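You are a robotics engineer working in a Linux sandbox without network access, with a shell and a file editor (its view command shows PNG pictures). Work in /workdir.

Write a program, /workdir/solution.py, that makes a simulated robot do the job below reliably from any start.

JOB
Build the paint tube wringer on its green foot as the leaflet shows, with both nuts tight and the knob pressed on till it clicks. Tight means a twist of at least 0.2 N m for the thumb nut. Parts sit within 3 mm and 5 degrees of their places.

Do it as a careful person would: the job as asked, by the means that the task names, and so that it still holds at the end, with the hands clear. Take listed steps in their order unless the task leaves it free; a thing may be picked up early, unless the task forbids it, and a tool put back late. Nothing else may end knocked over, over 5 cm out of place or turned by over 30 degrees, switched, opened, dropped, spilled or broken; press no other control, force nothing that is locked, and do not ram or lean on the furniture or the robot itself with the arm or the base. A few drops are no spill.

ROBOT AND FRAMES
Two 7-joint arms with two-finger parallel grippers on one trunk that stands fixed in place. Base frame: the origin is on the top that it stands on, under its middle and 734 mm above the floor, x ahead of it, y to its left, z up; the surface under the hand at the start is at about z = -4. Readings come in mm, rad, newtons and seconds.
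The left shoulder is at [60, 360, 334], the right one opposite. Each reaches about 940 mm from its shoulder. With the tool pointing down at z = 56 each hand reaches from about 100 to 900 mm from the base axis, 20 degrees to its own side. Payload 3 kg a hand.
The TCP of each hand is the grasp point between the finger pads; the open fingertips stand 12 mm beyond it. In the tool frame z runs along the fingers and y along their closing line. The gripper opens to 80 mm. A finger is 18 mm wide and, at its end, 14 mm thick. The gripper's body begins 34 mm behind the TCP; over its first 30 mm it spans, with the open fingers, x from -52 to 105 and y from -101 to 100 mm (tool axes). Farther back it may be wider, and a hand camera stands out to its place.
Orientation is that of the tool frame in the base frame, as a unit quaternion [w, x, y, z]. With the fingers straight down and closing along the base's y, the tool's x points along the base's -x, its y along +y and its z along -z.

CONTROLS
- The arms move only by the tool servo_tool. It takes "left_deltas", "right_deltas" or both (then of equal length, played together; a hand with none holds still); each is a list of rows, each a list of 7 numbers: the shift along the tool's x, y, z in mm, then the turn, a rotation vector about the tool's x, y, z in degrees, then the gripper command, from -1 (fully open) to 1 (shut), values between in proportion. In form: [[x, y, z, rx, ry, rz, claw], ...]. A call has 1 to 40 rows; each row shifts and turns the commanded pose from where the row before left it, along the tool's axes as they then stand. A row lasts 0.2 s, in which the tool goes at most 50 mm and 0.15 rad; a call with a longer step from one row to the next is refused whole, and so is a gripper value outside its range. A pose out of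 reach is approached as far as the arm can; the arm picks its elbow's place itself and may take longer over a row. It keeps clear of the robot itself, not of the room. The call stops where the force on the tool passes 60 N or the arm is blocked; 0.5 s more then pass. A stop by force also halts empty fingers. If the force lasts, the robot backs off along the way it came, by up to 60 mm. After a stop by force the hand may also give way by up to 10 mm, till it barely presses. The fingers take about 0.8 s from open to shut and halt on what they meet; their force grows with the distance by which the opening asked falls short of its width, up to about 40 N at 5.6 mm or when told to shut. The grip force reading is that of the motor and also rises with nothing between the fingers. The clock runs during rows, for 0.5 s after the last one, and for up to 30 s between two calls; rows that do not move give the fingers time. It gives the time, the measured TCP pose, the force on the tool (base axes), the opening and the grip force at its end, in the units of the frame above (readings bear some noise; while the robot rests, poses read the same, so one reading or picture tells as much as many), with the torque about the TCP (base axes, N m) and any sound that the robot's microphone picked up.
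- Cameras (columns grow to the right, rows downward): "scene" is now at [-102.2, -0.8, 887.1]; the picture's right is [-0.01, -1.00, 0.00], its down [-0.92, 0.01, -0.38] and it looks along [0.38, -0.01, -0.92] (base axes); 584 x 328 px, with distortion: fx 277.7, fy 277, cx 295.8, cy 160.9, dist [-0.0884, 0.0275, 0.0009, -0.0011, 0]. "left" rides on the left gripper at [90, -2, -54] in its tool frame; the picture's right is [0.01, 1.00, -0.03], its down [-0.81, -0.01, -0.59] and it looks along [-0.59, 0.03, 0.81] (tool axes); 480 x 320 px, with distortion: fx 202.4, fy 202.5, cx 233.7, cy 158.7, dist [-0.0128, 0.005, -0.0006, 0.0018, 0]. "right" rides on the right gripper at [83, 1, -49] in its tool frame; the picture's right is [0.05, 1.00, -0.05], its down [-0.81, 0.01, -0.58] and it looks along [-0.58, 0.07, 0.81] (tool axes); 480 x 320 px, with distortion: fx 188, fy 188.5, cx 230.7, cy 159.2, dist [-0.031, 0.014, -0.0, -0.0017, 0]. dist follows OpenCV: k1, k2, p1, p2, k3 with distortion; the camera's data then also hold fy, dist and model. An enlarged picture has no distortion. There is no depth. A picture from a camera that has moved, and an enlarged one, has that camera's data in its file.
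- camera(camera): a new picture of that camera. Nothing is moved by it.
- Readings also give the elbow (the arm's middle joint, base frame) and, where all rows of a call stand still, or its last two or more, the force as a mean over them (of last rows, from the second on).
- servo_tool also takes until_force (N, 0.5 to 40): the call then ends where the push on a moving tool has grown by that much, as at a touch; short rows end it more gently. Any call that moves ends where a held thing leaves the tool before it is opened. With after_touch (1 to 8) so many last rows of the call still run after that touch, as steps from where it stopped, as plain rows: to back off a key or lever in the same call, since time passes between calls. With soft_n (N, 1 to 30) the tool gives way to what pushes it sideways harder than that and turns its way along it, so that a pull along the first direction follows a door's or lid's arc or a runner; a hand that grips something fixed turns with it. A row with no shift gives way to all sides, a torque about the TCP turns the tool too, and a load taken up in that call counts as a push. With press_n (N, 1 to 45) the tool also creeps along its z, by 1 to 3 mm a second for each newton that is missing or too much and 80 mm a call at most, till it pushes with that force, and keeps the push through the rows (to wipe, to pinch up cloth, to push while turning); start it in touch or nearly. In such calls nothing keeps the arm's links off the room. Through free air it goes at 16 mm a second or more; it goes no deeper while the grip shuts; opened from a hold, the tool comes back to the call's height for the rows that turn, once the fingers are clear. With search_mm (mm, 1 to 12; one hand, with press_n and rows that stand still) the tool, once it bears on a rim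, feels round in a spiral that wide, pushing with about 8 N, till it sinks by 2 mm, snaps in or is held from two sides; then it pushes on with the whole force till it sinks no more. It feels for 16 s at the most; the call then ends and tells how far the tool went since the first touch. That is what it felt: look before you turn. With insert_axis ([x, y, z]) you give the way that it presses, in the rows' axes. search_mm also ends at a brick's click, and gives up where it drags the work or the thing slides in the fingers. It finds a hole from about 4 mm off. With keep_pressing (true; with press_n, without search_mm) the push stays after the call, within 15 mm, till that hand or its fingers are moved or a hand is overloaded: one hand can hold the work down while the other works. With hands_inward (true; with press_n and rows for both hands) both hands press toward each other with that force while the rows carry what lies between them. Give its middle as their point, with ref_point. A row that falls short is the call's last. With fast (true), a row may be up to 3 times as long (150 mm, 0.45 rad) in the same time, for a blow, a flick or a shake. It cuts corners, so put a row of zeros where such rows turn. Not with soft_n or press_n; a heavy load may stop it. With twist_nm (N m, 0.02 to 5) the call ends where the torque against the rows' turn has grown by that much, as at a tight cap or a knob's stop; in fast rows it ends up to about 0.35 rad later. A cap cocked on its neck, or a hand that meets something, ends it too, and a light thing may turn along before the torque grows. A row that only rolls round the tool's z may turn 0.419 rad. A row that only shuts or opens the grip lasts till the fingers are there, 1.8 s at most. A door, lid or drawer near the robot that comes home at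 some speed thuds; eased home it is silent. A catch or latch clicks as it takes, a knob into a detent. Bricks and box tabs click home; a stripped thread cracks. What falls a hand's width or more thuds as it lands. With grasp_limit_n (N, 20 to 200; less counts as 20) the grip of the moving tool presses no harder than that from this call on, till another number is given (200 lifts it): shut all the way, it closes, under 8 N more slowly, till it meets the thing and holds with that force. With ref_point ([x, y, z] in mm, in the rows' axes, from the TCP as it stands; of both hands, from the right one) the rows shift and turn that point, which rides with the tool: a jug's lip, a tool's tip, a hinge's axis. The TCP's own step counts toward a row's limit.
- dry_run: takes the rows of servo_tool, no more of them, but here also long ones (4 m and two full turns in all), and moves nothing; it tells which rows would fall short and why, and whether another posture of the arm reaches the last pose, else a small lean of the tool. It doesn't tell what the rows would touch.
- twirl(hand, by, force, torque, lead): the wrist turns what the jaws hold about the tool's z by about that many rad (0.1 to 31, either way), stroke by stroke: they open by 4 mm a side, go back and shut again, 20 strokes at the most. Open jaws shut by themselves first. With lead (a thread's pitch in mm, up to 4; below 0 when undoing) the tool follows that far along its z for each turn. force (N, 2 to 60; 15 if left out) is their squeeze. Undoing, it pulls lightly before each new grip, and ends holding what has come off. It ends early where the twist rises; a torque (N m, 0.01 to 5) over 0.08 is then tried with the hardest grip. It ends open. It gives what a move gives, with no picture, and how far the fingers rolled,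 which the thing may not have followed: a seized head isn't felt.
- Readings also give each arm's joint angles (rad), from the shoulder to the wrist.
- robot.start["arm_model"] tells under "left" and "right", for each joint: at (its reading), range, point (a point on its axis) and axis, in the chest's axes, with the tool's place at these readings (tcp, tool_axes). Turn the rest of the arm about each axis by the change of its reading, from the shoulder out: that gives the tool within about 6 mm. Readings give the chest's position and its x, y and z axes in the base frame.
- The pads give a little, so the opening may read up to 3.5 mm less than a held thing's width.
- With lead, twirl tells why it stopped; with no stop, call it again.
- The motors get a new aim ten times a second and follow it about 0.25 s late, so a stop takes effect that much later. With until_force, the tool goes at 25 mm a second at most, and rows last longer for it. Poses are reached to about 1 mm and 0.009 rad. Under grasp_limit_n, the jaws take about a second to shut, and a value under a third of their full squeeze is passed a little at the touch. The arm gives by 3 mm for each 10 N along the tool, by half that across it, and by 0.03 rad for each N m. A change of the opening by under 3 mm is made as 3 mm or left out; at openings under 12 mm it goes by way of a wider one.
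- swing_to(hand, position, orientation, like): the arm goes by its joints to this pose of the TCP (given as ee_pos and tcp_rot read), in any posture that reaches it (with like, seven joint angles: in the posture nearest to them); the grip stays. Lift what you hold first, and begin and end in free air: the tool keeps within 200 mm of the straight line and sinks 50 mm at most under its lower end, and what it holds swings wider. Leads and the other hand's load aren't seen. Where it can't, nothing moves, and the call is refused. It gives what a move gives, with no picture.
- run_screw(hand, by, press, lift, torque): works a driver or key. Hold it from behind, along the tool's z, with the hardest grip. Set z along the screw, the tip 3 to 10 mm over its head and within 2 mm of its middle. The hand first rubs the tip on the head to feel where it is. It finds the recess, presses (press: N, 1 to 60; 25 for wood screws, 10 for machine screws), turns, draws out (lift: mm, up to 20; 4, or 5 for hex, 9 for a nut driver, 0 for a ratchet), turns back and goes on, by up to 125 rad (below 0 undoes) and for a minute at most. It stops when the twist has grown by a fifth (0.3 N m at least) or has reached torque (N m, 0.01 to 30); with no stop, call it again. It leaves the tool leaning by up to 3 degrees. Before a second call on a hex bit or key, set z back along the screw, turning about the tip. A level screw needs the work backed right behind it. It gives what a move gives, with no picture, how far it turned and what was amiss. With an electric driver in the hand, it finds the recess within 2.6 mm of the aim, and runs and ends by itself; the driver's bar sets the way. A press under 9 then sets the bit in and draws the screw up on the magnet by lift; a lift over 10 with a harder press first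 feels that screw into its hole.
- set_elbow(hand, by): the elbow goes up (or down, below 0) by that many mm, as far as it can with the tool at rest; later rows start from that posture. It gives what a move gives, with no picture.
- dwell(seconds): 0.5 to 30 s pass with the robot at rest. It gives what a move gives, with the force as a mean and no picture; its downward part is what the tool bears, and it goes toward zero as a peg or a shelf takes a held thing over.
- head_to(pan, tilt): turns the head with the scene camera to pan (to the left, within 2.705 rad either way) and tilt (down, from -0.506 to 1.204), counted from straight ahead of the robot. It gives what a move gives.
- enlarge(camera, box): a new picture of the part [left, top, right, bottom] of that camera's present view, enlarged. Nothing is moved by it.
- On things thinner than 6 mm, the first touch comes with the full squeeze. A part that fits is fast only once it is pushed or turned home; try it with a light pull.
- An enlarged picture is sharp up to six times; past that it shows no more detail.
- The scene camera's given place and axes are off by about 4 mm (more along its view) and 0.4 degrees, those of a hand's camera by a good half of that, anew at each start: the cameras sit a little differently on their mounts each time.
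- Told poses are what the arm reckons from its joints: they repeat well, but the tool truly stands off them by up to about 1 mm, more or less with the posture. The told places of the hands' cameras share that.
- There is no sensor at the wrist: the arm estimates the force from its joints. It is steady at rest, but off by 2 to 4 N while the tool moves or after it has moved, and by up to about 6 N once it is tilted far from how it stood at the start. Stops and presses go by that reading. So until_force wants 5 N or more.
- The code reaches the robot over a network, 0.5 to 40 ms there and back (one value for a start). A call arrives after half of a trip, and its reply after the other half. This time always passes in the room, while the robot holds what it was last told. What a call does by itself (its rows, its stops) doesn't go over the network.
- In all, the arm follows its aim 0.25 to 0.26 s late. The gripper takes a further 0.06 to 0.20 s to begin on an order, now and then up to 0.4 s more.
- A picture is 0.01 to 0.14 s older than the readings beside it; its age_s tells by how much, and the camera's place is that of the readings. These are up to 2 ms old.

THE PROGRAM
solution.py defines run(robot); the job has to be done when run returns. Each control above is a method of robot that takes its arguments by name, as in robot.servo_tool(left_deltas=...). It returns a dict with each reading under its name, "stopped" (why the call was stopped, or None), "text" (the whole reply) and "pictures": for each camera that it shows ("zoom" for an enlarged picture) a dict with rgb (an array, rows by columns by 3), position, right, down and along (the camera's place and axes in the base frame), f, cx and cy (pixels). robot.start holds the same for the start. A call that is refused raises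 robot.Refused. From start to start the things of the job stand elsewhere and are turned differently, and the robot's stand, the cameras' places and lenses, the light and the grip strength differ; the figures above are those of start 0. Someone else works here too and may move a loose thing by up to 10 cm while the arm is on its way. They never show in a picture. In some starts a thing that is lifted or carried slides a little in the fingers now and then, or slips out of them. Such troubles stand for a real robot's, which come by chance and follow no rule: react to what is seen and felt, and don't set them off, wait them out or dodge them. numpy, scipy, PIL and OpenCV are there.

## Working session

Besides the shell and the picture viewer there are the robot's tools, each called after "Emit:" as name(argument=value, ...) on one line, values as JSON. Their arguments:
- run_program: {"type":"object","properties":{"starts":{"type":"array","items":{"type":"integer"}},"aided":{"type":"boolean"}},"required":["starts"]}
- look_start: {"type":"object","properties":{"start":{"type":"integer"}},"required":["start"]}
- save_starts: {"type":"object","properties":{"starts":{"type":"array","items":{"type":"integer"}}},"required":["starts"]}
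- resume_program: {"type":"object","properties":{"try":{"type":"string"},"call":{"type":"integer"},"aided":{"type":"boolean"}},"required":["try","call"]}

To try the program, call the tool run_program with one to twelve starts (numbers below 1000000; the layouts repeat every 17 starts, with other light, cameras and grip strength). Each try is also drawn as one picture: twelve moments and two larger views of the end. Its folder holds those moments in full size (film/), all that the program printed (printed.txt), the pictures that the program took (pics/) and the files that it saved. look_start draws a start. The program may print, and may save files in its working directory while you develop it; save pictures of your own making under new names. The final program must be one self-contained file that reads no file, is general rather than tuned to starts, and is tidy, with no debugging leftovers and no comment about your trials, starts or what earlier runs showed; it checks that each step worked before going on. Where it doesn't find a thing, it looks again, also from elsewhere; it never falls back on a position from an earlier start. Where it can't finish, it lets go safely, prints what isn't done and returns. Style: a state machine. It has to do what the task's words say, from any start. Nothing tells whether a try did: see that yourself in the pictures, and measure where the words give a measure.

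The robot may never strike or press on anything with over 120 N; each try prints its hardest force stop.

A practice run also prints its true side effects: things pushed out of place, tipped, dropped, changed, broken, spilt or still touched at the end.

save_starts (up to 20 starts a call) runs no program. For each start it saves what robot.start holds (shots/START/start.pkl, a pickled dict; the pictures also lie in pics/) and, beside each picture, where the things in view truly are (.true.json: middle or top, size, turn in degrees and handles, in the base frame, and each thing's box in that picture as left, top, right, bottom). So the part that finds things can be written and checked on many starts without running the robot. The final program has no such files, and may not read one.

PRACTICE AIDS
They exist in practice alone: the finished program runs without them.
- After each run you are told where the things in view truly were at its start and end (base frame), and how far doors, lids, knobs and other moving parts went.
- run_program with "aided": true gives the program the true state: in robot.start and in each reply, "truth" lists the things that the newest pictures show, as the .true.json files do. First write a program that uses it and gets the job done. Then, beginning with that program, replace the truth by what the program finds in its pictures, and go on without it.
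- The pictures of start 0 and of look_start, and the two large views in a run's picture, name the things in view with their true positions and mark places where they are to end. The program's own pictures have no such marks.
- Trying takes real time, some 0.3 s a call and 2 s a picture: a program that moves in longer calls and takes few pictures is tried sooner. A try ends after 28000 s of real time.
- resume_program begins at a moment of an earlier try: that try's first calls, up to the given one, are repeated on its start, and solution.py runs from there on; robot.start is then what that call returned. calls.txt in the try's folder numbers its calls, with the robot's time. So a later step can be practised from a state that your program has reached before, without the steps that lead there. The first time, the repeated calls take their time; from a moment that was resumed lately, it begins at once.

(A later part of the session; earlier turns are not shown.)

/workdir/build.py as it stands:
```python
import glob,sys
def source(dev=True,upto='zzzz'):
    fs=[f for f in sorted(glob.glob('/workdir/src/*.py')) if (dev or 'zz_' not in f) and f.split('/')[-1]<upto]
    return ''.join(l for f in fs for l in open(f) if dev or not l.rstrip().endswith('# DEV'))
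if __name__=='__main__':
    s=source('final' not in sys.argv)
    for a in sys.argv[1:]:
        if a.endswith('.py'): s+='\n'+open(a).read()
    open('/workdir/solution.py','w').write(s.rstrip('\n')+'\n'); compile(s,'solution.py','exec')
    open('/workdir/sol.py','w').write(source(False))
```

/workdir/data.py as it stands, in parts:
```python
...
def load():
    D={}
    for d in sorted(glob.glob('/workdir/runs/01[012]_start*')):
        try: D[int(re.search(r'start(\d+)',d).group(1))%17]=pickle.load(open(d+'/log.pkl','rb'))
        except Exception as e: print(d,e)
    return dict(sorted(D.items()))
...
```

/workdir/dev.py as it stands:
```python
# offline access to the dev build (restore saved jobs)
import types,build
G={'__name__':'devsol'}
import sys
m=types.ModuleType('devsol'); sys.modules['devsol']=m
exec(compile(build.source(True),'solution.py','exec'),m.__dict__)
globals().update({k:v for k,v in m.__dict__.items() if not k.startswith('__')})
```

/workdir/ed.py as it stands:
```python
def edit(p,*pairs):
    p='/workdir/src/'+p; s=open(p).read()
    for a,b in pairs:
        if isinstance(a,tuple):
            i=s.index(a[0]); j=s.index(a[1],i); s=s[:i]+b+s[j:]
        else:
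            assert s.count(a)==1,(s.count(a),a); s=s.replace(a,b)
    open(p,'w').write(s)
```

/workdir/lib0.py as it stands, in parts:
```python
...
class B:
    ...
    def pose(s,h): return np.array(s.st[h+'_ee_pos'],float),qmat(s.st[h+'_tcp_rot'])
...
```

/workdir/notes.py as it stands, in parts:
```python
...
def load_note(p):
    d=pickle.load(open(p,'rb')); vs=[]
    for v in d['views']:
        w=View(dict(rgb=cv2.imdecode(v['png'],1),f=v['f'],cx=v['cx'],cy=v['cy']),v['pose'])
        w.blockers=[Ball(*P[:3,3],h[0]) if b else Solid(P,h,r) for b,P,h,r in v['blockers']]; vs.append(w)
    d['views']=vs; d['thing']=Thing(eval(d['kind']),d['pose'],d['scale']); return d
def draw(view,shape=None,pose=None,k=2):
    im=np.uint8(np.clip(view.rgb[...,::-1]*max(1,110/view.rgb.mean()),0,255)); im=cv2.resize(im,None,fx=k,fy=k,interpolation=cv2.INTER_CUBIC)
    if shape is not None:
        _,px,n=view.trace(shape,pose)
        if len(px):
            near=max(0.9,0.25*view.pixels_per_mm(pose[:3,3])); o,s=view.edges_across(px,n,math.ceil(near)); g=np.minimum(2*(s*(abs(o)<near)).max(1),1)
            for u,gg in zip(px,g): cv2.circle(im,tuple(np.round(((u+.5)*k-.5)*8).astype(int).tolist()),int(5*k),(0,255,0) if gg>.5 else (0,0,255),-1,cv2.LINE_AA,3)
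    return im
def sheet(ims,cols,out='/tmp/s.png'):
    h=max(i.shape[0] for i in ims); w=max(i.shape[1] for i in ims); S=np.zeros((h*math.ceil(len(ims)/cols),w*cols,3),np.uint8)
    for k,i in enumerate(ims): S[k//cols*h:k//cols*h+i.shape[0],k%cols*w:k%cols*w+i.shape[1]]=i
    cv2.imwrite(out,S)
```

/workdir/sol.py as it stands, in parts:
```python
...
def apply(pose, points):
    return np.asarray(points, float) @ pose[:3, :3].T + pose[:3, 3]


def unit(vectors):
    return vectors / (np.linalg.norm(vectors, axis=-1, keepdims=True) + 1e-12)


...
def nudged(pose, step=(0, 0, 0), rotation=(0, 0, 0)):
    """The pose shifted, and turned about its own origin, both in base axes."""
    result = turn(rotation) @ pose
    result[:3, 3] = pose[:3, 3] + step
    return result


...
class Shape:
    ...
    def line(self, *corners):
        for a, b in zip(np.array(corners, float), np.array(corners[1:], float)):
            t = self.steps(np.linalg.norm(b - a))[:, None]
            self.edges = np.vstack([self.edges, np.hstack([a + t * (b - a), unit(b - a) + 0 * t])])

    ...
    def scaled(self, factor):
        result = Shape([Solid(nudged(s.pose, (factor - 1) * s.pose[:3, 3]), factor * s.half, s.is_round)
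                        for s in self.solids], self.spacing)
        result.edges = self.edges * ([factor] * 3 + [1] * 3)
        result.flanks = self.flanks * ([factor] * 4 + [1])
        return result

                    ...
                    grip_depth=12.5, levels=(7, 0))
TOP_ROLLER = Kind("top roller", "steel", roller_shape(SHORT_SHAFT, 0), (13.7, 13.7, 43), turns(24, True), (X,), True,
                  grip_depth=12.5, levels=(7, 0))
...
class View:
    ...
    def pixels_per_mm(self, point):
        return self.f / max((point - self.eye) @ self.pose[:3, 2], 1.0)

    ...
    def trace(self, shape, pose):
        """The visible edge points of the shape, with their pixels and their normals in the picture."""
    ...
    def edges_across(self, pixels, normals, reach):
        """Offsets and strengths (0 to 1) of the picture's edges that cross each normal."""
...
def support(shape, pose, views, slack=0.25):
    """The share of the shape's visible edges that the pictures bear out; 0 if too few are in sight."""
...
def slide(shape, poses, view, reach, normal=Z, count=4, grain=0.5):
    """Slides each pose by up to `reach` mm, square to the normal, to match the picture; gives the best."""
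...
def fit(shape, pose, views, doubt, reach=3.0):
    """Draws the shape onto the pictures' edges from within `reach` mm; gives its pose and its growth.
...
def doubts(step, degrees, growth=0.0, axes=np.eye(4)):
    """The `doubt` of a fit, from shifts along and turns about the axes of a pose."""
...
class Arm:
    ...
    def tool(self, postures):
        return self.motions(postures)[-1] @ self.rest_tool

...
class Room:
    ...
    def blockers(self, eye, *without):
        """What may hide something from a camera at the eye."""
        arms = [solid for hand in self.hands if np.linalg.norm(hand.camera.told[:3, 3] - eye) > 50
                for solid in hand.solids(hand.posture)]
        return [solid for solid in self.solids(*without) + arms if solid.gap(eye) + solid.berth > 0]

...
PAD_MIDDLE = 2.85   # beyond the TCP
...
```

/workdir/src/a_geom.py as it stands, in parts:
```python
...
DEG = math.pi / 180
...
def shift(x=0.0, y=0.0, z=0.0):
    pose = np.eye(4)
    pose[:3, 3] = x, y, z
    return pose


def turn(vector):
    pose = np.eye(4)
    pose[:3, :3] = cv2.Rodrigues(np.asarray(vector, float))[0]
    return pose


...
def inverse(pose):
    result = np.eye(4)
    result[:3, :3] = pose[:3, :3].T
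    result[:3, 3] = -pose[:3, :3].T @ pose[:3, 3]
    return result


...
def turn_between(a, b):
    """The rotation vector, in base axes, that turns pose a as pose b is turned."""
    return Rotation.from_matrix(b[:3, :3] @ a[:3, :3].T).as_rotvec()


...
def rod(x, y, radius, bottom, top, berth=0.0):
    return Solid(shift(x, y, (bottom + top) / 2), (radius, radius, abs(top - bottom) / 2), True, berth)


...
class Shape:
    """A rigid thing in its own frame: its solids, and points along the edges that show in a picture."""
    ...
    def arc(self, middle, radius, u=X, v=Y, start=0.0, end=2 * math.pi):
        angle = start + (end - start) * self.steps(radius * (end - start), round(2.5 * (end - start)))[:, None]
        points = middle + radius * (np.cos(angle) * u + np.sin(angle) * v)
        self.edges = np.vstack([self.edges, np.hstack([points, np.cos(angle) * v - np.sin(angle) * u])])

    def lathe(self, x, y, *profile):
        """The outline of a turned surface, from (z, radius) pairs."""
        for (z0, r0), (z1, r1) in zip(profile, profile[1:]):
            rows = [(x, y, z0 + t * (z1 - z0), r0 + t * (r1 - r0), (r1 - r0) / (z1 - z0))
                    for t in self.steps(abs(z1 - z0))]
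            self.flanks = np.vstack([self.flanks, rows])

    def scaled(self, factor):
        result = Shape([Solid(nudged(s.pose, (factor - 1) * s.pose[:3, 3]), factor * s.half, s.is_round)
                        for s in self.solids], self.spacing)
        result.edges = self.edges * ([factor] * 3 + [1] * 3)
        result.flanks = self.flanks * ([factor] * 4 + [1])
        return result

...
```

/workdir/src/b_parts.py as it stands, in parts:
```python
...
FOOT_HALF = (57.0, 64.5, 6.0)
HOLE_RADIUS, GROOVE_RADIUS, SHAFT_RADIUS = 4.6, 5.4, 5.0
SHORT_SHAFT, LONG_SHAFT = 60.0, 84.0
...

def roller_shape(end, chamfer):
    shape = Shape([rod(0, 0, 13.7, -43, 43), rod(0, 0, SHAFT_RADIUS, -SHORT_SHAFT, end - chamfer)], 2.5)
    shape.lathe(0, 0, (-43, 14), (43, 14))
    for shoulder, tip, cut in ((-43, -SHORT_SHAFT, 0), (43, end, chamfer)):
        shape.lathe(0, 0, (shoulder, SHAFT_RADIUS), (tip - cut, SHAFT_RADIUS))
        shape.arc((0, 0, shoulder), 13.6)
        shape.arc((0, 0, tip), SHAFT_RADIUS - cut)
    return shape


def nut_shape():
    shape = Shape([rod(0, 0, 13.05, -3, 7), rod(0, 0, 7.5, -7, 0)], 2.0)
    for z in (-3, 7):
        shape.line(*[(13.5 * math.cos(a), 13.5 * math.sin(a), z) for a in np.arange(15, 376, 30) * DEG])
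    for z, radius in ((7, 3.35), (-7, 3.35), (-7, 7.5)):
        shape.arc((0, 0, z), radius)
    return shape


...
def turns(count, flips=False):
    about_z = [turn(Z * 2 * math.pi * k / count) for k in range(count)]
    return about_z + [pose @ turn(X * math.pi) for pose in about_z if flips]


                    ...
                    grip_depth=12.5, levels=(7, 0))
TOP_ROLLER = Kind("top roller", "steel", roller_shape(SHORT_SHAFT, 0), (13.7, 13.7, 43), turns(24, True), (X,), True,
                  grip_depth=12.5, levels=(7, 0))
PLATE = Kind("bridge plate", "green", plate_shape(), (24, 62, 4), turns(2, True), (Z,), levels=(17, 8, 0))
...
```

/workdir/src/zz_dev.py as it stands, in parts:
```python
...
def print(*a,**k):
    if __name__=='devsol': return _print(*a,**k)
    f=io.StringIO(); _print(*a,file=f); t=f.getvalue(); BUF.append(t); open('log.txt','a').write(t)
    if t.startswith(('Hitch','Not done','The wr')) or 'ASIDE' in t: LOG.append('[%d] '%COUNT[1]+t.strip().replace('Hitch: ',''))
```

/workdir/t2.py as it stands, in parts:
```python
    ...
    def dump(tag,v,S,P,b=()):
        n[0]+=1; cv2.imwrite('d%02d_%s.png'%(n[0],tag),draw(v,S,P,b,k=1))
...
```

View /tmp/s.png

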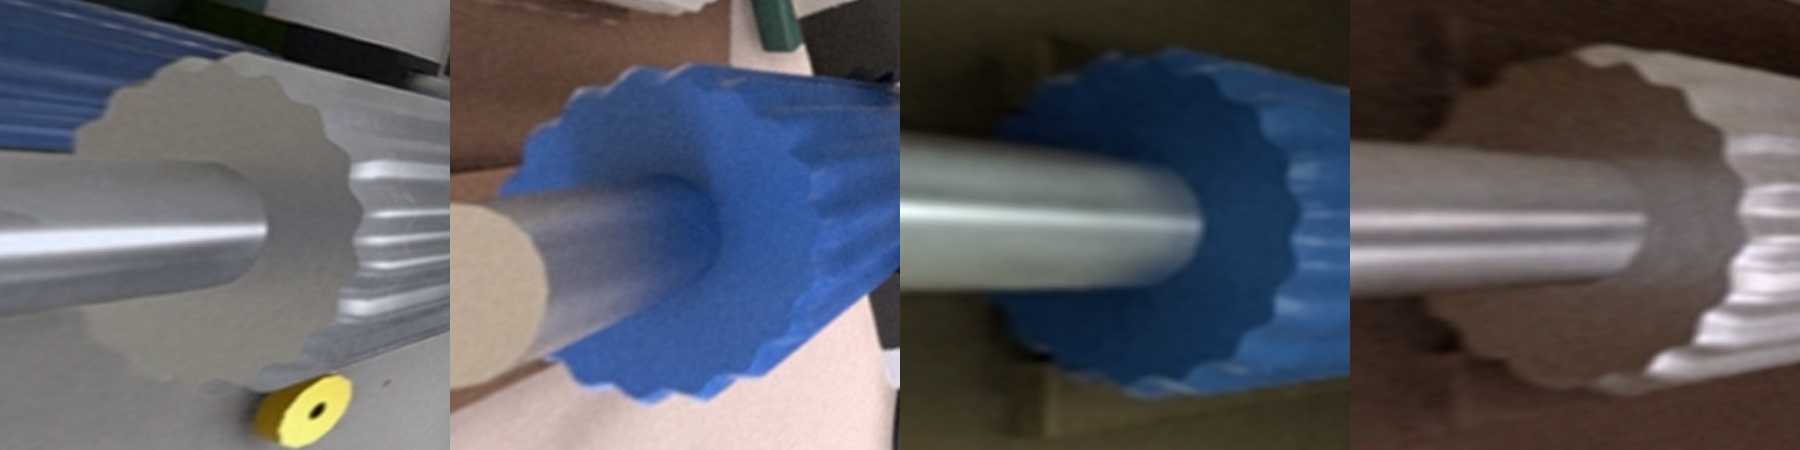

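```bash
cd /workdir; cp -r src src_030; python3 - <<'EOF'
from ed import edit
edit('a_geom.py',
(("    def lathe(self, x, y, *profile):","    def scaled"),'''    def lathe(self, x, y, *profile, weight=1.0):
        """The outline of a turned surface, from (z, radius) pairs."""
        for (z0, r0), (z1, r1) in zip(profile, profile[1:]):
            rows = [(x, y, z0 + t * (z1 - z0), r0 + t * (r1 - r0), (r1 - r0) / (z1 - z0))
                    for t in self.steps(weight * abs(z1 - z0))]
            self.flanks = np.vstack([self.flanks, rows])

'''))
edit('b_parts.py',
(("def roller_shape","def nut_shape"),'''def roller_shape(end, chamfer):
    """The body's flanks count for little, since each of its flutes looks like one."""
    shape = Shape([rod(0, 0, 13.6, -43, 43), rod(0, 0, SHAFT_RADIUS, -SHORT_SHAFT, end - chamfer)], 2.0)
    shape.lathe(0, 0, (-43, 13.9), (43, 13.9), weight=0.4)
    for shoulder, tip, cut in ((-43, -SHORT_SHAFT, 0), (43, end, chamfer)):
        shape.lathe(0, 0, (shoulder, SHAFT_RADIUS), (tip - cut, SHAFT_RADIUS))
        for z, radius in ((shoulder, 13.5), (shoulder, SHAFT_RADIUS), (tip, SHAFT_RADIUS - cut)):
            shape.arc((0, 0, z), radius)
    return shape


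'''))
EOF
python3 build.py; cat > /tmp/h.py <<'EOF'
from notes import *
import time
from multiprocessing import Pool
def wide(thing,tool,pose,view):
    pads=tool@shift(z=PAD_MIDDLE); grip=inverse(pads)@pose
    steps=np.arange(-6,7,2.0); angles=np.arange(-20,21,2.0)/thing.radius
    seeds=[pads@shift(x,0,z)@turn(a*Y)@grip for x in steps for z in steps for a in angles if abs(a)<.45]
    doubt = doubts((1.5, 0.5, 1.5), (1, 4, 1), axes=tool)
    poses=[fit(thing.shape,s,[view],doubt,2.0)[0] for s in slide(thing.shape,seeds,view,0.5,view.pose[:3,2],count=8)]
    return max(poses,key=lambda p:support(thing.shape,p,[view]))
def one(p):
    d=pickle.load(open(p,'rb'))
    if d['tag']!='held': return
    d=load_note(p); v=d['views'][0]; t=d['thing']; tool=v.blockers[6].pose@shift(0,0,47)
    p0=fit(t.shape,d['old'],[v],doubts((1.5, 0.5, 1.5), (1, 4, 1), axes=tool))[0]; s0=support(t.shape,p0,[v])
    if s0>.75: return p,t.kind.name,s0,None
    t0=time.time(); p1=wide(t,tool,d['old'],v); s1=support(t.shape,p1,[v])
    return p,t.kind.name,s0,s1,(p1[:3,3]-p0[:3,3])@tool[:3,:3],turn_between(p0,p1)@tool[:3,:3]/DEG,time.time()-t0,p1
R=[r for r in Pool(12).map(one,sorted(glob.glob('runs/030_*/n*.pkl'))) if r]
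pickle.dump(R,open('/tmp/R.pkl','wb'))
for k in set(r[1] for r in R): print(k,np.percentile([r[2] for r in R if r[1]==k],(0,10,50,90)),np.percentile([max(r[2],r[3] or 0) for r in R if r[1]==k],(0,10,50,90)))
for r in R:
    if r[3] and (np.linalg.norm(r[4])>1.2 or r[3]<.5): print(r[0][14:-4],r[1][:9],'%.2f %.2f'%r[2:4],r[4].round(1),r[5].round(0),'%.1fs'%r[6])
EOF
nproc; OMP_NUM_THREADS=1 python3 - < /tmp/h.py
```

```text
2
knob [0.56 0.57 0.63 0.7 ] [0.56 0.6  0.64 0.7 ]
bridge plate [0.18 0.75 0.81 0.87] [0.7  0.76 0.82 0.87]
spacer block [0.24 0.7  0.82 0.88] [0.7  0.75 0.82 0.88]
drive roller [0.21 0.42 0.52 0.59] [0.28 0.48 0.58 0.66]
top roller [0.33 0.36 0.46 0.54] [0.36 0.41 0.49 0.58]
top block [0.72 0.79 0.86 0.93] [0.76 0.79 0.86 0.93]
brass saddle [0.23 0.83 0.9  0.95] [0.78 0.84 0.9  0.96]
thumb nut [0.63 0.83 0.93 0.98] [0.63 0.83 0.93 0.98]
10/n052 drive rol 0.51 0.56 [ 2.5  0.1 -0.6] [-0. -0. -0.] 11.2s
10/n076 top rolle 0.44 0.42 [-0.4 -0.  -0.4] [ 0. -3.  0.] 9.4s
10/n077 top rolle 0.36 0.36 [ 0.1  0.  -0. ] [ 0.  0. -0.] 7.4s
10/n079 top rolle 0.42 0.45 [ 1.7 -0.  -0.7] [ 0.  1. -0.] 8.7s
11/n048 drive rol 0.58 0.58 [-0.7  0.7  2.5] [ 0.  1. -1.] 8.8s
11/n073 top rolle 0.49 0.57 [0.3 0.5 1.9] [ 0.  3. -1.] 11.0s
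12/n053 drive rol 0.43 0.45 [-0.8 -0.1  0.6] [ 0. -0.  0.] 9.5s
12/n054 drive rol 0.50 0.49 [-0.1  0.   0.1] [-0. -0. -0.] 8.4s
12/n082 top rolle 0.43 0.45 [-0.6 -0.2  0.5] [-0. -1.  0.] 9.7s
12/n084 top rolle 0.36 0.46 [-3.8 -0.4 -0.4] [ 0. -4. -0.] 11.5s
12/n107 bridge pl 0.18 0.86 [0.6 0.2 5.6] [ 1. -0.  2.] 13.5s
12/n109 bridge pl 0.48 0.85 [0.3 0.9 3.1] [ 1. -3.  1.] 10.1s
12/n115 thumb nut 0.63 0.64 [ 2.2 -0.2 -1.3] [-0.  2.  0.] 2.6s
13/n046 drive rol 0.49 0.50 [ 0.  0. -0.] [-0.  0. -0.] 13.0s
13/n064 spacer bl 0.71 0.75 [-1.1 -0.1  1.5] [-0.  6. -0.] 3.9s
13/n071 top rolle 0.36 0.39 [-1.7 -0.2  3.3] [-0.  3.  0.] 3.2s
13/n072 top rolle 0.41 0.42 [0.1 0.  0.3] [-0.  0. -0.] 11.0s
13/n074 top rolle 0.37 0.39 [-2.3  0.1  0.4] [-0. -2.  0.] 6.1s
14/n043 drive rol 0.54 0.68 [-1.4  0.   0.1] [-0.  0. -0.] 6.5s
14/n044 drive rol 0.50 0.50 [-0.3  0.   0.7] [ 0. -1.  0.] 10.9s
14/n046 drive rol 0.58 0.60 [-1.5  0.3 -8. ] [  0. -12.  -0.] 10.6s
14/n062 spacer bl 0.69 0.75 [-1.4  0.1  0.1] [-0. -4.  1.] 4.4s
14/n081 top rolle 0.47 0.48 [ 0.1  0.  -0.1] [ 0.  0. -0.] 5.2s
14/n082 top rolle 0.46 0.47 [ 0.1  0.  -0.2] [-0.  0. -0.] 7.6s
14/n084 top rolle 0.45 0.48 [ 1.3  0.  -0.1] [-0. -0. -0.] 10.4s
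15/n070 top rolle 0.39 0.48 [ 1.1 -0.6 -3. ] [-0.  1.  0.] 11.2s
16/n048 drive rol 0.50 0.70 [ 1.7  0.5 -5. ] [-0. -3. -0.] 11.0s
16/n049 drive rol 0.42 0.66 [ 1.2  0.9 -4.9] [-0. -2. -1.] 8.4s
16/n051 drive rol 0.55 0.67 [ 3.9  0.1 -1.5] [0. 0. 0.] 10.6s
16/n076 top rolle 0.42 0.56 [ 4.3 -0.1 -2.5] [-0.  2.  0.] 8.2s
19/n060 brass sad 0.23 0.97 [-9.8 -0.2 -7. ] [  0. -15.  -1.] 3.0s
19/n061 brass sad 0.29 0.89 [-5.1 -0.3 -4.3] [ 1. -4. -1.] 2.5s
19/n063 brass sad 0.47 0.94 [-4.6 -0.1 -3.3] [ 0. -3. -1.] 4.7s
19/n070 drive rol 0.52 0.58 [-2.  -0.1 -0.2] [-0.  0.  0.] 13.5s
19/n086 spacer bl 0.40 0.88 [-0.6 -0.   1.4] [-0. -3. -0.] 1.6s
19/n094 spacer bl 0.24 0.87 [0.9 0.  3.2] [0. 4. 0.] 5.6s
19/n096 spacer bl 0.49 0.79 [-0.1  0.2  3.6] [ 1. 10.  1.] 4.2s
19/n097 spacer bl 0.59 0.87 [-1.2  0.2  1.8] [-0.  3. -0.] 3.9s
19/n106 top rolle 0.57 0.58 [-0.7  0.4  1.3] [ 0. -0. -0.] 5.7s
22/n045 drive rol 0.49 0.49 [-0.1 -0.1  0.1] [-0. -0.  0.] 4.1s
22/n071 top rolle 0.51 0.60 [ 1.   0.2 -1.2] [-0.  1.  0.] 11.8s
22/n073 top rolle 0.42 0.48 [-1.3 -0.4  1.1] [-0. -1.  0.] 11.0s
7/n045 drive rol 0.43 0.45 [ 0.1  0.6 -0.4] [-0. -0. -1.] 9.9s
7/n047 drive rol 0.56 0.62 [-1.2 -0.3  4. ] [0. 2. 0.] 7.6s
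7/n068 top rolle 0.46 0.42 [-0.8  0.   0.8] [ 0. -2.  0.] 5.6s
7/n069 top rolle 0.34 0.37 [-0.3 -0.1 -0.4] [-0. -1.  0.] 8.1s
7/n071 top rolle 0.33 0.43 [-1.8 -0.1  0.4] [-0. -2.  0.] 8.9s
8/n069 drive rol 0.21 0.28 [-7.3 -1.2  5.2] [ 1. -3.  2.] 11.5s
8/n070 drive rol 0.30 0.44 [ 0.1 -0.8  2.9] [0. 3. 1.] 8.5s
8/n073 drive rol 0.36 0.50 [-0.7 -0.5  3.1] [0. 2. 0.] 2.4s
8/n074 drive rol 0.47 0.49 [ 0.4 -0.2  0.5] [0. 1. 0.] 1.5s
8/n099 top rolle 0.46 0.44 [ 0. -0. -0.] [-0. -0. -0.] 3.3s
8/n101 top rolle 0.41 0.42 [-0.9 -0.   1.4] [-0. -2.  0.] 1.8s
9/n073 top rolle 0.53 0.62 [-0.6  0.6  2.1] [-0.  1. -1.] 3.8s
```

```bash
cd /workdir; python3 - <<'EOF'
from notes import *
R={r[0][14:-4]:r for r in pickle.load(open('/tmp/R.pkl','rb'))}
ims=[]
for k in ('10/n077','12/n084','13/n071','14/n046','7/n069','8/n069','16/n076','8/n101','15/n070'):
    d=load_note(R[k][0]); ims.append(draw(d['views'][0],d['thing'].shape,R[k][7],1.3))
sheet(ims,3)
EOF
```

```text
(no output)
```

View /tmp/s.png

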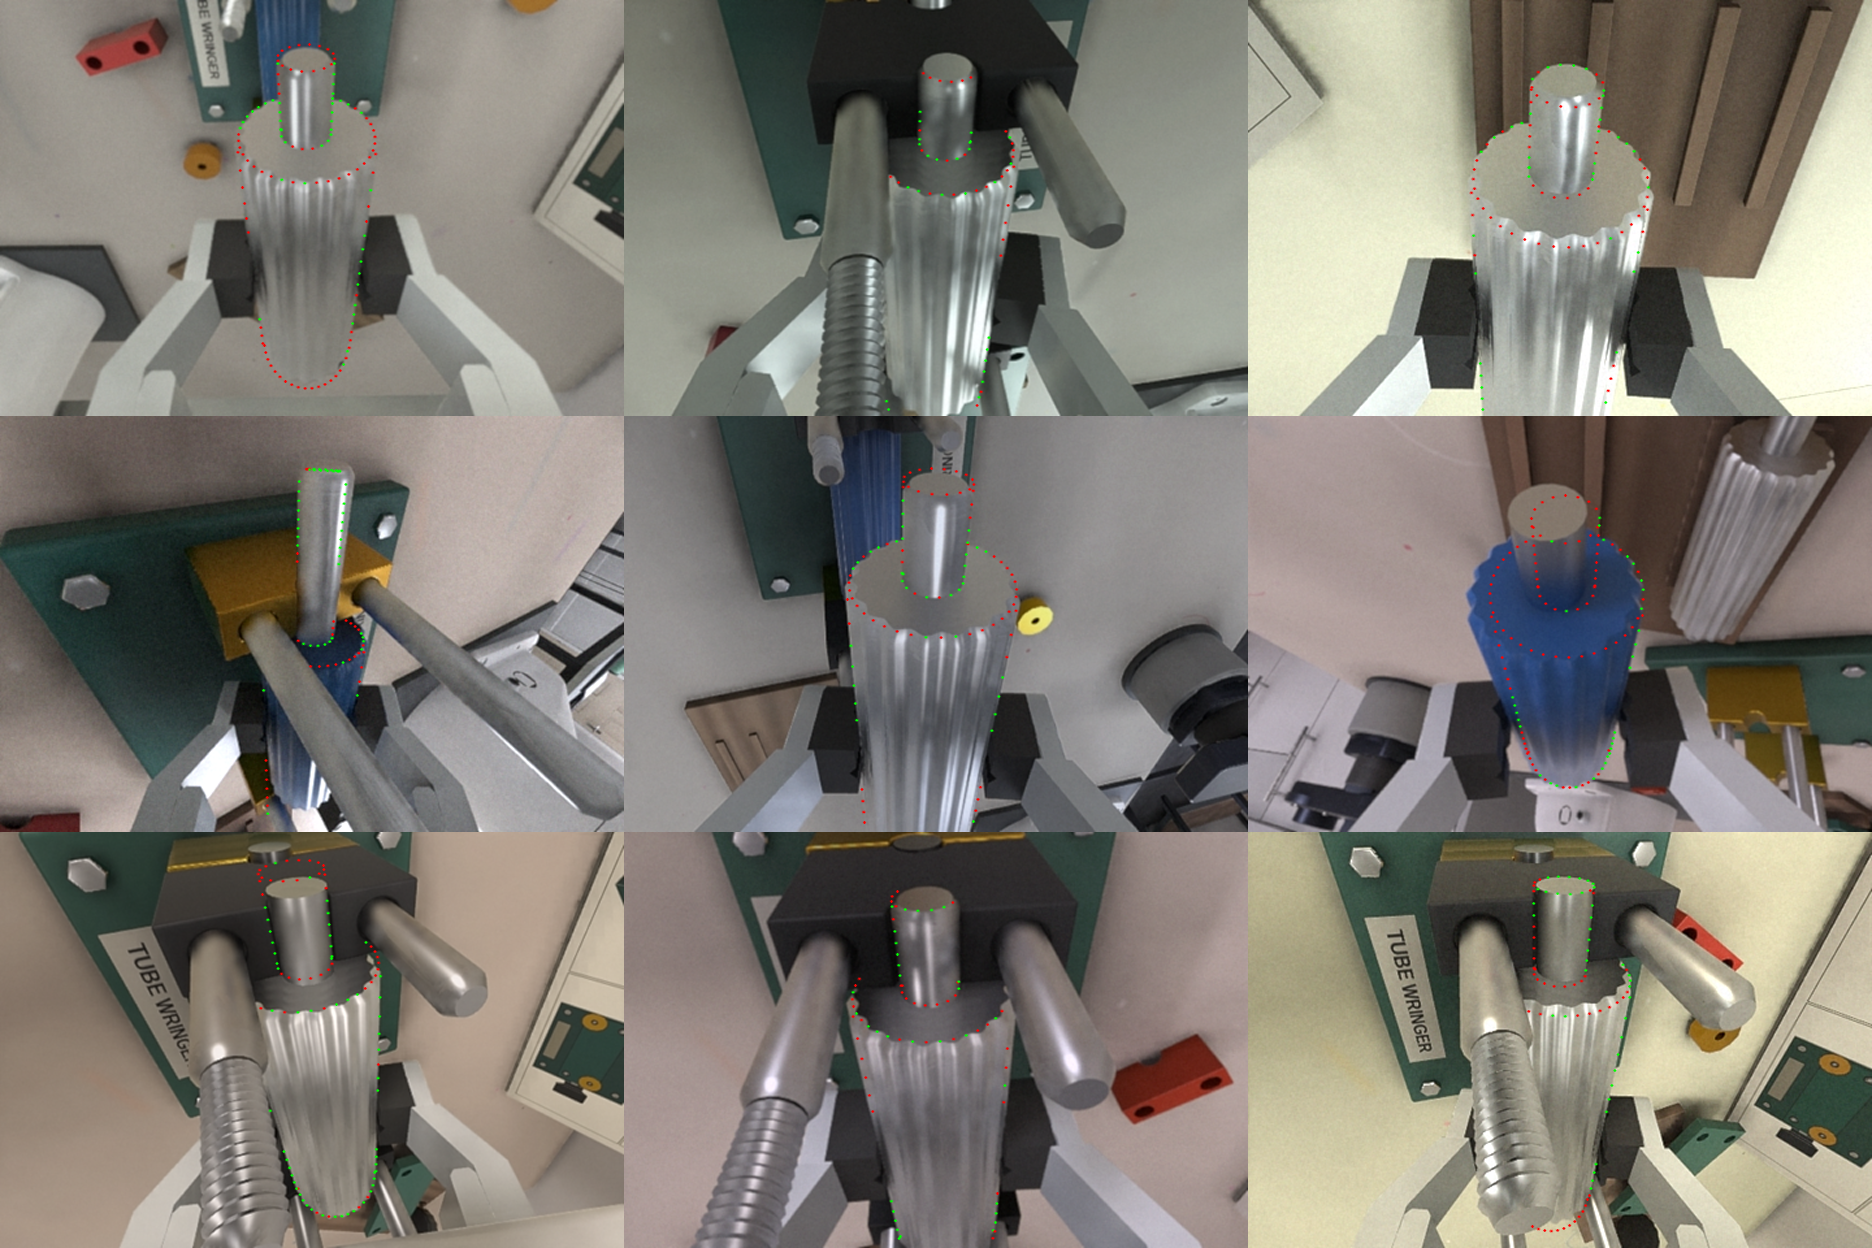

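```bash
cd /workdir; cat > /tmp/h2.py <<'EOF'
from notes import *
import time
def rshape(end,chamfer,N=18,ri=13.0):
    shape = Shape([rod(0, 0, 13.1, -43, 43), rod(0, 0, SHAFT_RADIUS, -SHORT_SHAFT, end - chamfer)], 2.0)
    shape.lathe(0, 0, (-43, 13.9), (43, 13.9), weight=0.4)
    for shoulder, tip, cut in ((-43, -SHORT_SHAFT, 0), (43, end, chamfer)):
        shape.lathe(0, 0, (shoulder, SHAFT_RADIUS), (tip - cut, SHAFT_RADIUS))
        for z, radius in ((shoulder, SHAFT_RADIUS), (tip, SHAFT_RADIUS - cut)): shape.arc((0, 0, z), radius)
        shape.line(*[((14,ri)[k%2]*math.cos(k*math.pi/N),(14,ri)[k%2]*math.sin(k*math.pi/N),shoulder) for k in range(2*N+1)])
    return shape
R={r[0][14:-4]:r for r in pickle.load(open('/tmp/R.pkl','rb'))}
ims=[]; rng=np.random.default_rng(0)
for k in ('10/n077','12/n084','13/n071','14/n044','7/n069','8/n069','16/n076','8/n101','15/n070'):
    d=load_note(R[k][0]); v=d['views'][0]; tool=v.blockers[6].pose@shift(0,0,47); out=[]
    for N in (18,20):
        sh=(rshape(84,1.5,N) if d['kind']=='DRIVE_ROLLER' else rshape(60,0,N)).scaled(d['scale'])
        best=(0,d['pose'])
        for it in range(3):
            P=best[1]; e=np.sign(apply(inverse(P),v.eye)[2])*45
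            seeds=[nudged(P@shift(z=e)@turn(rng.normal(size=3)*DEG*(2,2,0))@shift(z=-e)@turn(Z*rng.uniform(0,20)*DEG),unit(P[:3,3]-v.eye)*rng.normal()*2) for _ in range(60)]
            for s in slide(sh,seeds,v,4,v.pose[:3,2],count=5,grain=.2):
                p=fit(sh,s,[v],doubts(1.5,(2,2,4),axes=s),1.0)[0]; best=max(best,(support(sh,p,[v]),p),key=lambda a:a[0])
        out.append((best[0],sh,best[1]))
    b=max(out,key=lambda a:a[0]); print(k,[round(o[0],2) for o in out],(b[2][:3,3]-d['pose'][:3,3])@tool[:3,:3])
    ims.append(draw(v,b[1],b[2],1.3))
sheet(ims,3)
EOF
python3 - < /tmp/h2.py
```

```text
10/n077 [0.36, 0.34] [-1.88 -0.32  2.95]
12/n084 [0.67, 0.6] [-4.37 -0.03  2.4 ]
13/n071 [0.5, 0.39] [-3.41 -0.53  4.72]
14/n044 [0.51, 0.45] [ 0.08 -0.08 -0.41]
7/n069 [0.45, 0.37] [-4.12  0.39  8.12]
8/n069 [0.51, 0.44] [ 0.43 -1.63  3.27]
16/n076 [0.6, 0.47] [ 3.03  0.07 -1.01]
8/n101 [0.58, 0.44] [-2.31  0.55  3.45]
15/n070 [0.56, 0.51] [-0.4   1.82  4.43]
```

View /tmp/s.png

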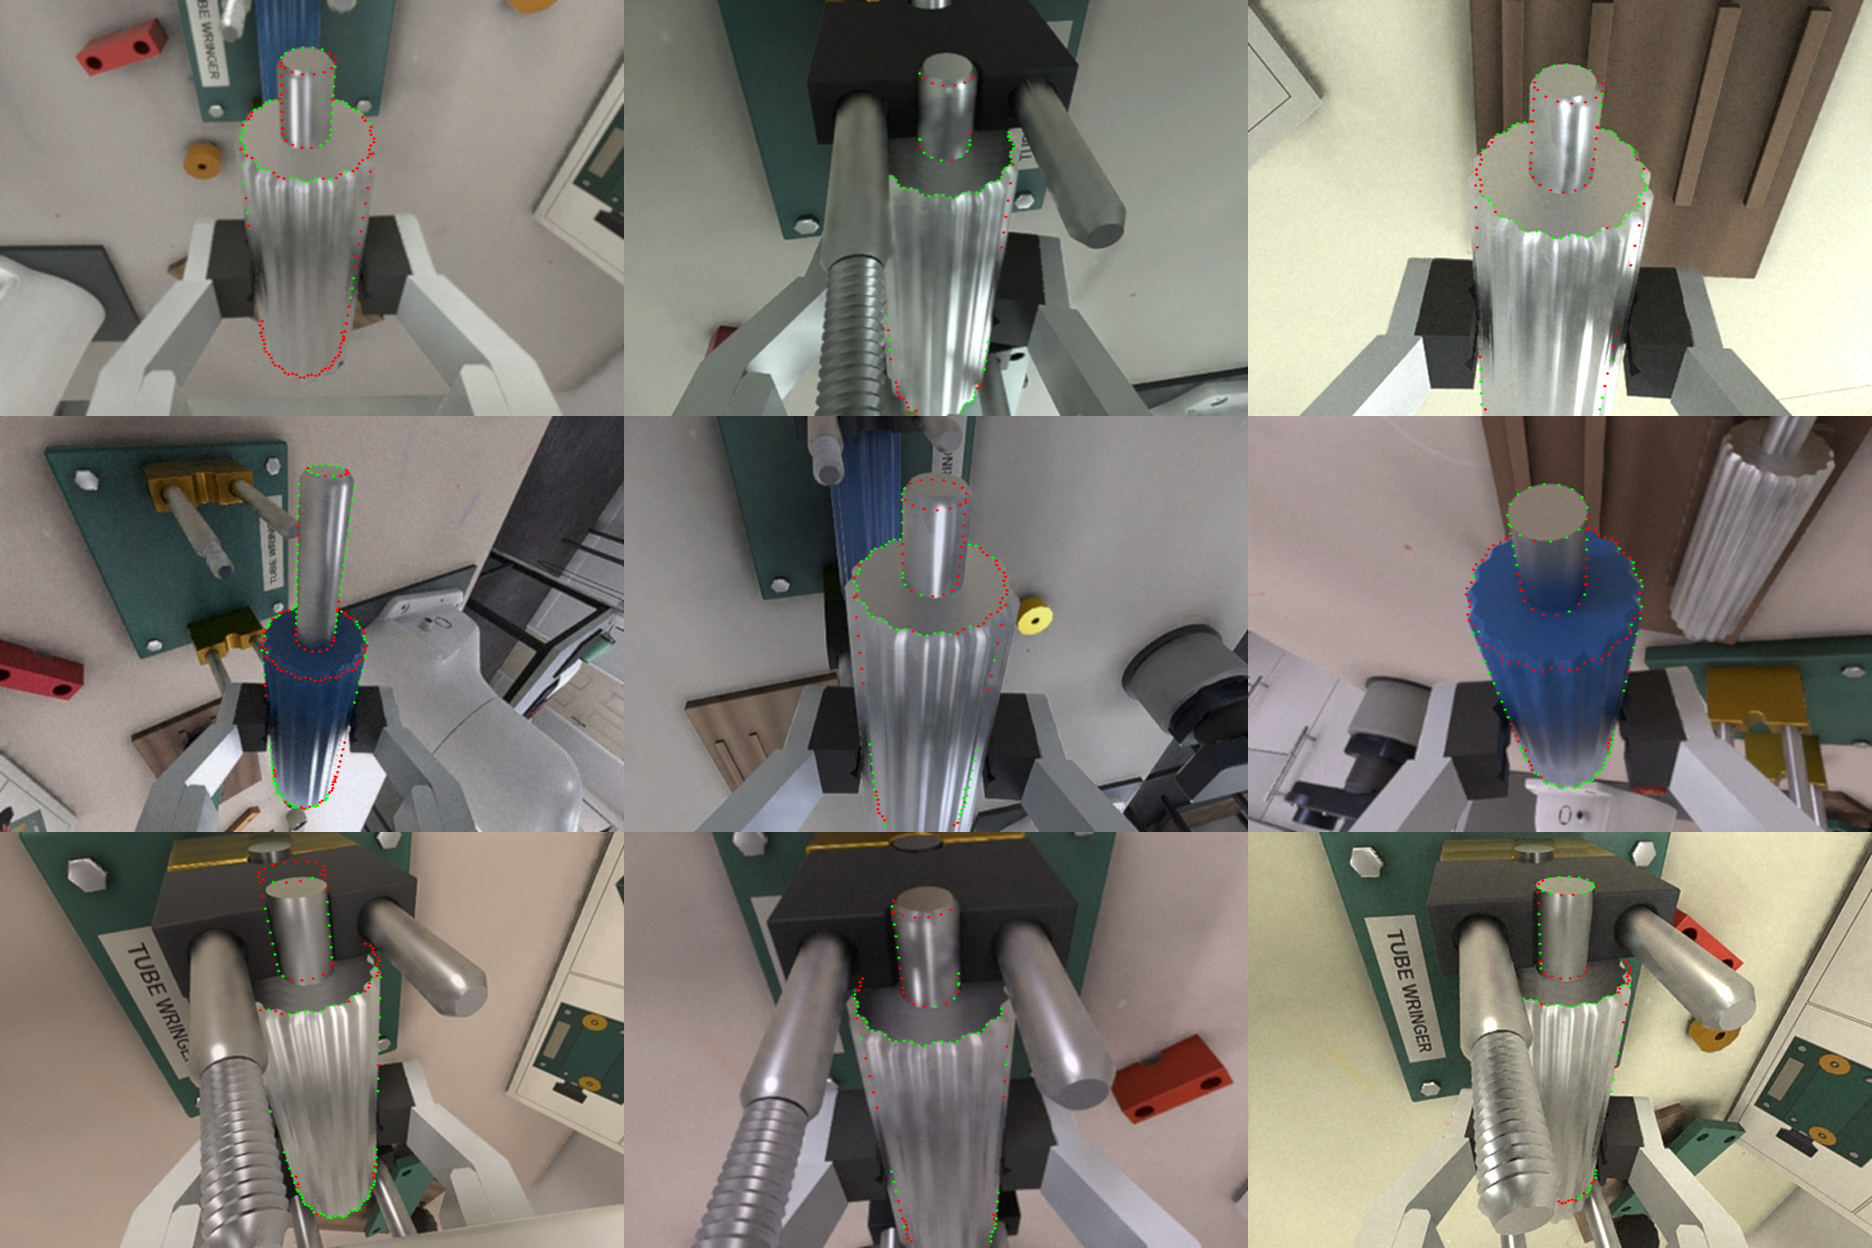

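```bash
cd /workdir; cat > /tmp/h3.py <<'EOF'
from notes import *
import time
def rshape(end,chamfer,p):
    br,rr,hl,sr,tc,bc=p
    shape = Shape([rod(0, 0, rr, -hl, hl), rod(0,0,br-.4,bc-hl,hl-bc), rod(0, 0, sr, tc-SHORT_SHAFT, end - max(chamfer,tc))], 2.0)
    shape.lathe(0, 0, (1-hl, br), (hl-1, br), weight=0.6)
    for shoulder, tip, cut in ((-hl, -SHORT_SHAFT, tc), (hl, end, max(chamfer,tc))):
        shape.lathe(0, 0, (shoulder, sr), (tip - cut*np.sign(tip), sr))
        for z, radius in ((shoulder,rr),(shoulder, sr), (tip, sr - cut)): shape.arc((0, 0, z), radius)
    return shape
D=[]
for p in sorted(glob.glob('runs/030_*/n*.pkl')):
    d=pickle.load(open(p,'rb'))
    if 'ROLLER' in d['kind'] and d['tag'] in('near','held','check'): D.append(p)
D=[load_note(p) for p in D[::2]]; print(len(D))
def soft(sh,P,v):
    _,px,n=v.trace(sh,P); w=0.25*v.pixels_per_mm(P[:3,3]); o,s=v.edges_across(px,n,5)
    return np.mean((np.minimum(2*s,1)*np.exp(-.5*(o/w)**2)).max(1))
rng=np.random.default_rng(0)
def total(p,explore=0,keep=False):
    S={'DRIVE_ROLLER':rshape(84,1.5,p),'TOP_ROLLER':rshape(60,0,p)}; t=0
    for d in D:
        sh=S[d['kind']].scaled(d['scale']); v=d['views'][0]; P=d['pose']; seeds=[P]
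        if explore:
            e=np.sign(apply(inverse(P),v.eye)[2])*45
            seeds+=slide(sh,[nudged(P@shift(z=e)@turn(rng.normal(size=3)*DEG*(2,2,0))@shift(z=-e),unit(P[:3,3]-v.eye)*rng.normal()*2) for _ in range(40)],v,3,v.pose[:3,2],count=explore,grain=.25)
        b=max(((soft(sh,q,v),q) for q in (fit(sh,s,[v],doubts(2,(2,2,0),axes=s),1.0)[0] for s in seeds)),key=lambda a:a[0]); t+=b[0]
        if keep: d['pose']=b[1]
    return t/len(D)
p=np.array([13.9,12.8,43,5,.5,.8])
for it in range(3):
    total(p,4,True); base=total(p); print(p,base,flush=True)
    for i,st in enumerate((.2,.25,.4,.1,.2)):
        f=[total(p+np.eye(6)[i]*st*s) for s in(-1,1)]; print('  ',i,np.round(1000*(np.array(f)-base)))
        if max(f)>base: p[i]+=st*(-1,1)[np.argmax(f)]; total(p,0,True); base=total(p)
print(p,base)
EOF
time python3 - < /tmp/h3.py
```

```text
63
[13.9 12.8 43.   5.   0.5  0.8] 0.5485586194428737
   0 [-46.  27.]
   1 [  5. -13.]
   2 [-17.  14.]
   3 [  0. -18.]
   4 [2. 2.]
[14.1  12.55 43.4   4.9   0.7   0.8 ] 0.5987507891231549
   0 [-30.  -3.]
   1 [  0. -18.]
   2 [-22.  -1.]
   3 [-17.  -6.]
   4 [-4. -1.]
[14.1 12.3 43.4  4.9  0.7  0.8] 0.6008965909317577
   0 [-26. -12.]
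   1 [-14.  -2.]
   2 [-22.  -3.]
   3 [-16.  -6.]
   4 [-3. -1.]
[14.1 12.3 43.4  4.9  0.7  0.8] 0.6008965909317577
real	0m45.084s
user	0m44.969s
sys	0m0.332s
```

```bash
cd /workdir; python3 - <<'EOF'
from ed import edit
edit('b_parts.py',
(("def roller_shape","def nut_shape"),'''def roller_shape(end, chamfer):
    """The body's flanks count for less, since each of its flutes looks like one."""
    shape = Shape([rod(0, 0, 13.7, -42.7, 42.7), rod(0, 0, 12.4, -43.5, 43.5),
                   rod(0, 0, SHAFT_RADIUS, 0.75 - SHORT_SHAFT, end - chamfer)], 2.5)
    shape.lathe(0, 0, (-42.5, 14.15), (42.5, 14.15), weight=0.7)
    for side, tip, cut in ((-1, SHORT_SHAFT, 0.75), (1, end, chamfer)):
        shape.lathe(0, 0, (side * 43.5, SHAFT_RADIUS), (side * (tip - cut), SHAFT_RADIUS), weight=1.5)
        for z, radius in ((43.5, 12.4), (43.5, SHAFT_RADIUS), (tip, SHAFT_RADIUS - cut)):
            shape.arc((0, 0, side * z), radius)
    return shape


'''),("4.6, 5.4, 5.0","4.6, 5.4, 4.92"),("roller_shape(SHORT_SHAFT, 0), (13.7, 13.7, 43), turns(24, True), (X,), True,\n                  grip","roller_shape(SHORT_SHAFT, 0.75), (13.7, 13.7, 43), turns(24, True), (X,),\n                  True, grip"))
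EOF
python3 build.py; sed -i "s/Pool(12)/Pool(2)/; s/if d\['tag'\]!='held': return/if d['tag']!='held' or 'ROLLER' not in d['kind']: return/" /tmp/h.py;  OMP_NUM_THREADS=1 python3 - < /tmp/h.py;  python3 - <<'EOF'
from notes import *
R=sorted([r for r in pickle.load(open('/tmp/R.pkl','rb')) if r[3]],key=lambda r:r[3])
ims=[]
for r in R[:6]:
    d=load_note(r[0]); ims.append(draw(d['views'][0],d['thing'].shape,r[7],1.3))
sheet(ims,3)
EOF
```

```text
drive roller [0.3  0.47 0.59 0.68] [0.3  0.5  0.61 0.73]
top roller [0.53 0.55 0.61 0.69] [0.55 0.57 0.63 0.7 ]
10/n049 drive rol 0.63 0.70 [ 0.1 -0.6  2.2] [0. 2. 1.] 0.9s
11/n073 top rolle 0.58 0.61 [ 2.7 -0.1  6. ] [ -0. -14.   0.] 1.6s
12/n053 drive rol 0.47 0.35 [-1.4 -0.9  4.2] [0. 4. 1.] 1.8s
12/n054 drive rol 0.49 0.48 [1.2 0.3 1. ] [-0.  2. -0.] 1.3s
13/n047 drive rol 0.49 0.50 [0.1 0.  0. ] [-0.  0. -0.] 1.6s
13/n049 drive rol 0.51 0.56 [ 5.3 -0.7  1.2] [0. 5. 1.] 1.5s
14/n043 drive rol 0.56 0.72 [-1.5  0.1  1. ] [-0.  0. -0.] 1.0s
15/n070 top rolle 0.58 0.61 [ 0.2 -0.6 -2. ] [-0. -2.  1.] 1.6s
16/n048 drive rol 0.72 0.80 [-0.1 -0.3 -2.1] [ 0. -2.  0.] 1.9s
16/n049 drive rol 0.65 0.81 [-0.   0.8 -2.5] [-0. -3. -1.] 1.7s
16/n051 drive rol 0.68 0.72 [ 0.9  0.3 -3.4] [-0. -2. -0.] 1.7s
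19/n109 top rolle 0.53 0.58 [ 0.5 -0.2  2. ] [0. 3. 0.] 1.8s
22/n045 drive rol 0.56 0.59 [-0.6 -0.8  2.3] [0. 2. 1.] 0.9s
22/n048 drive rol 0.62 0.65 [2.3 0.3 0.5] [-0.  3.  0.] 1.6s
7/n044 drive rol 0.51 0.58 [-0.4  0.1  2. ] [-0.  3. -0.] 1.7s
7/n047 drive rol 0.64 0.71 [ 0.8 -0.3  3.1] [0. 4. 0.] 1.5s
7/n071 top rolle 0.70 0.72 [ 0.  -0.5 -1.4] [-0. -1.  0.] 1.5s
8/n069 drive rol 0.30 0.29 [-2.8 -0.2  7.7] [0. 3. 0.] 1.8s
8/n070 drive rol 0.46 0.50 [ 0.4 -0.7  1.5] [0. 2. 1.] 1.7s
8/n073 drive rol 0.43 0.48 [ 0.6 -0.8  3.2] [0. 4. 1.] 1.7s
8/n074 drive rol 0.38 0.52 [ 0.1 -0.8  2. ] [0. 2. 1.] 1.5s
8/n076 drive rol 0.48 0.54 [1.4 0.7 2.6] [-0.  5. -1.] 1.5s
9/n073 top rolle 0.54 0.55 [-1.6  0.5  1.8] [-0.  1. -0.] 1.3s
```

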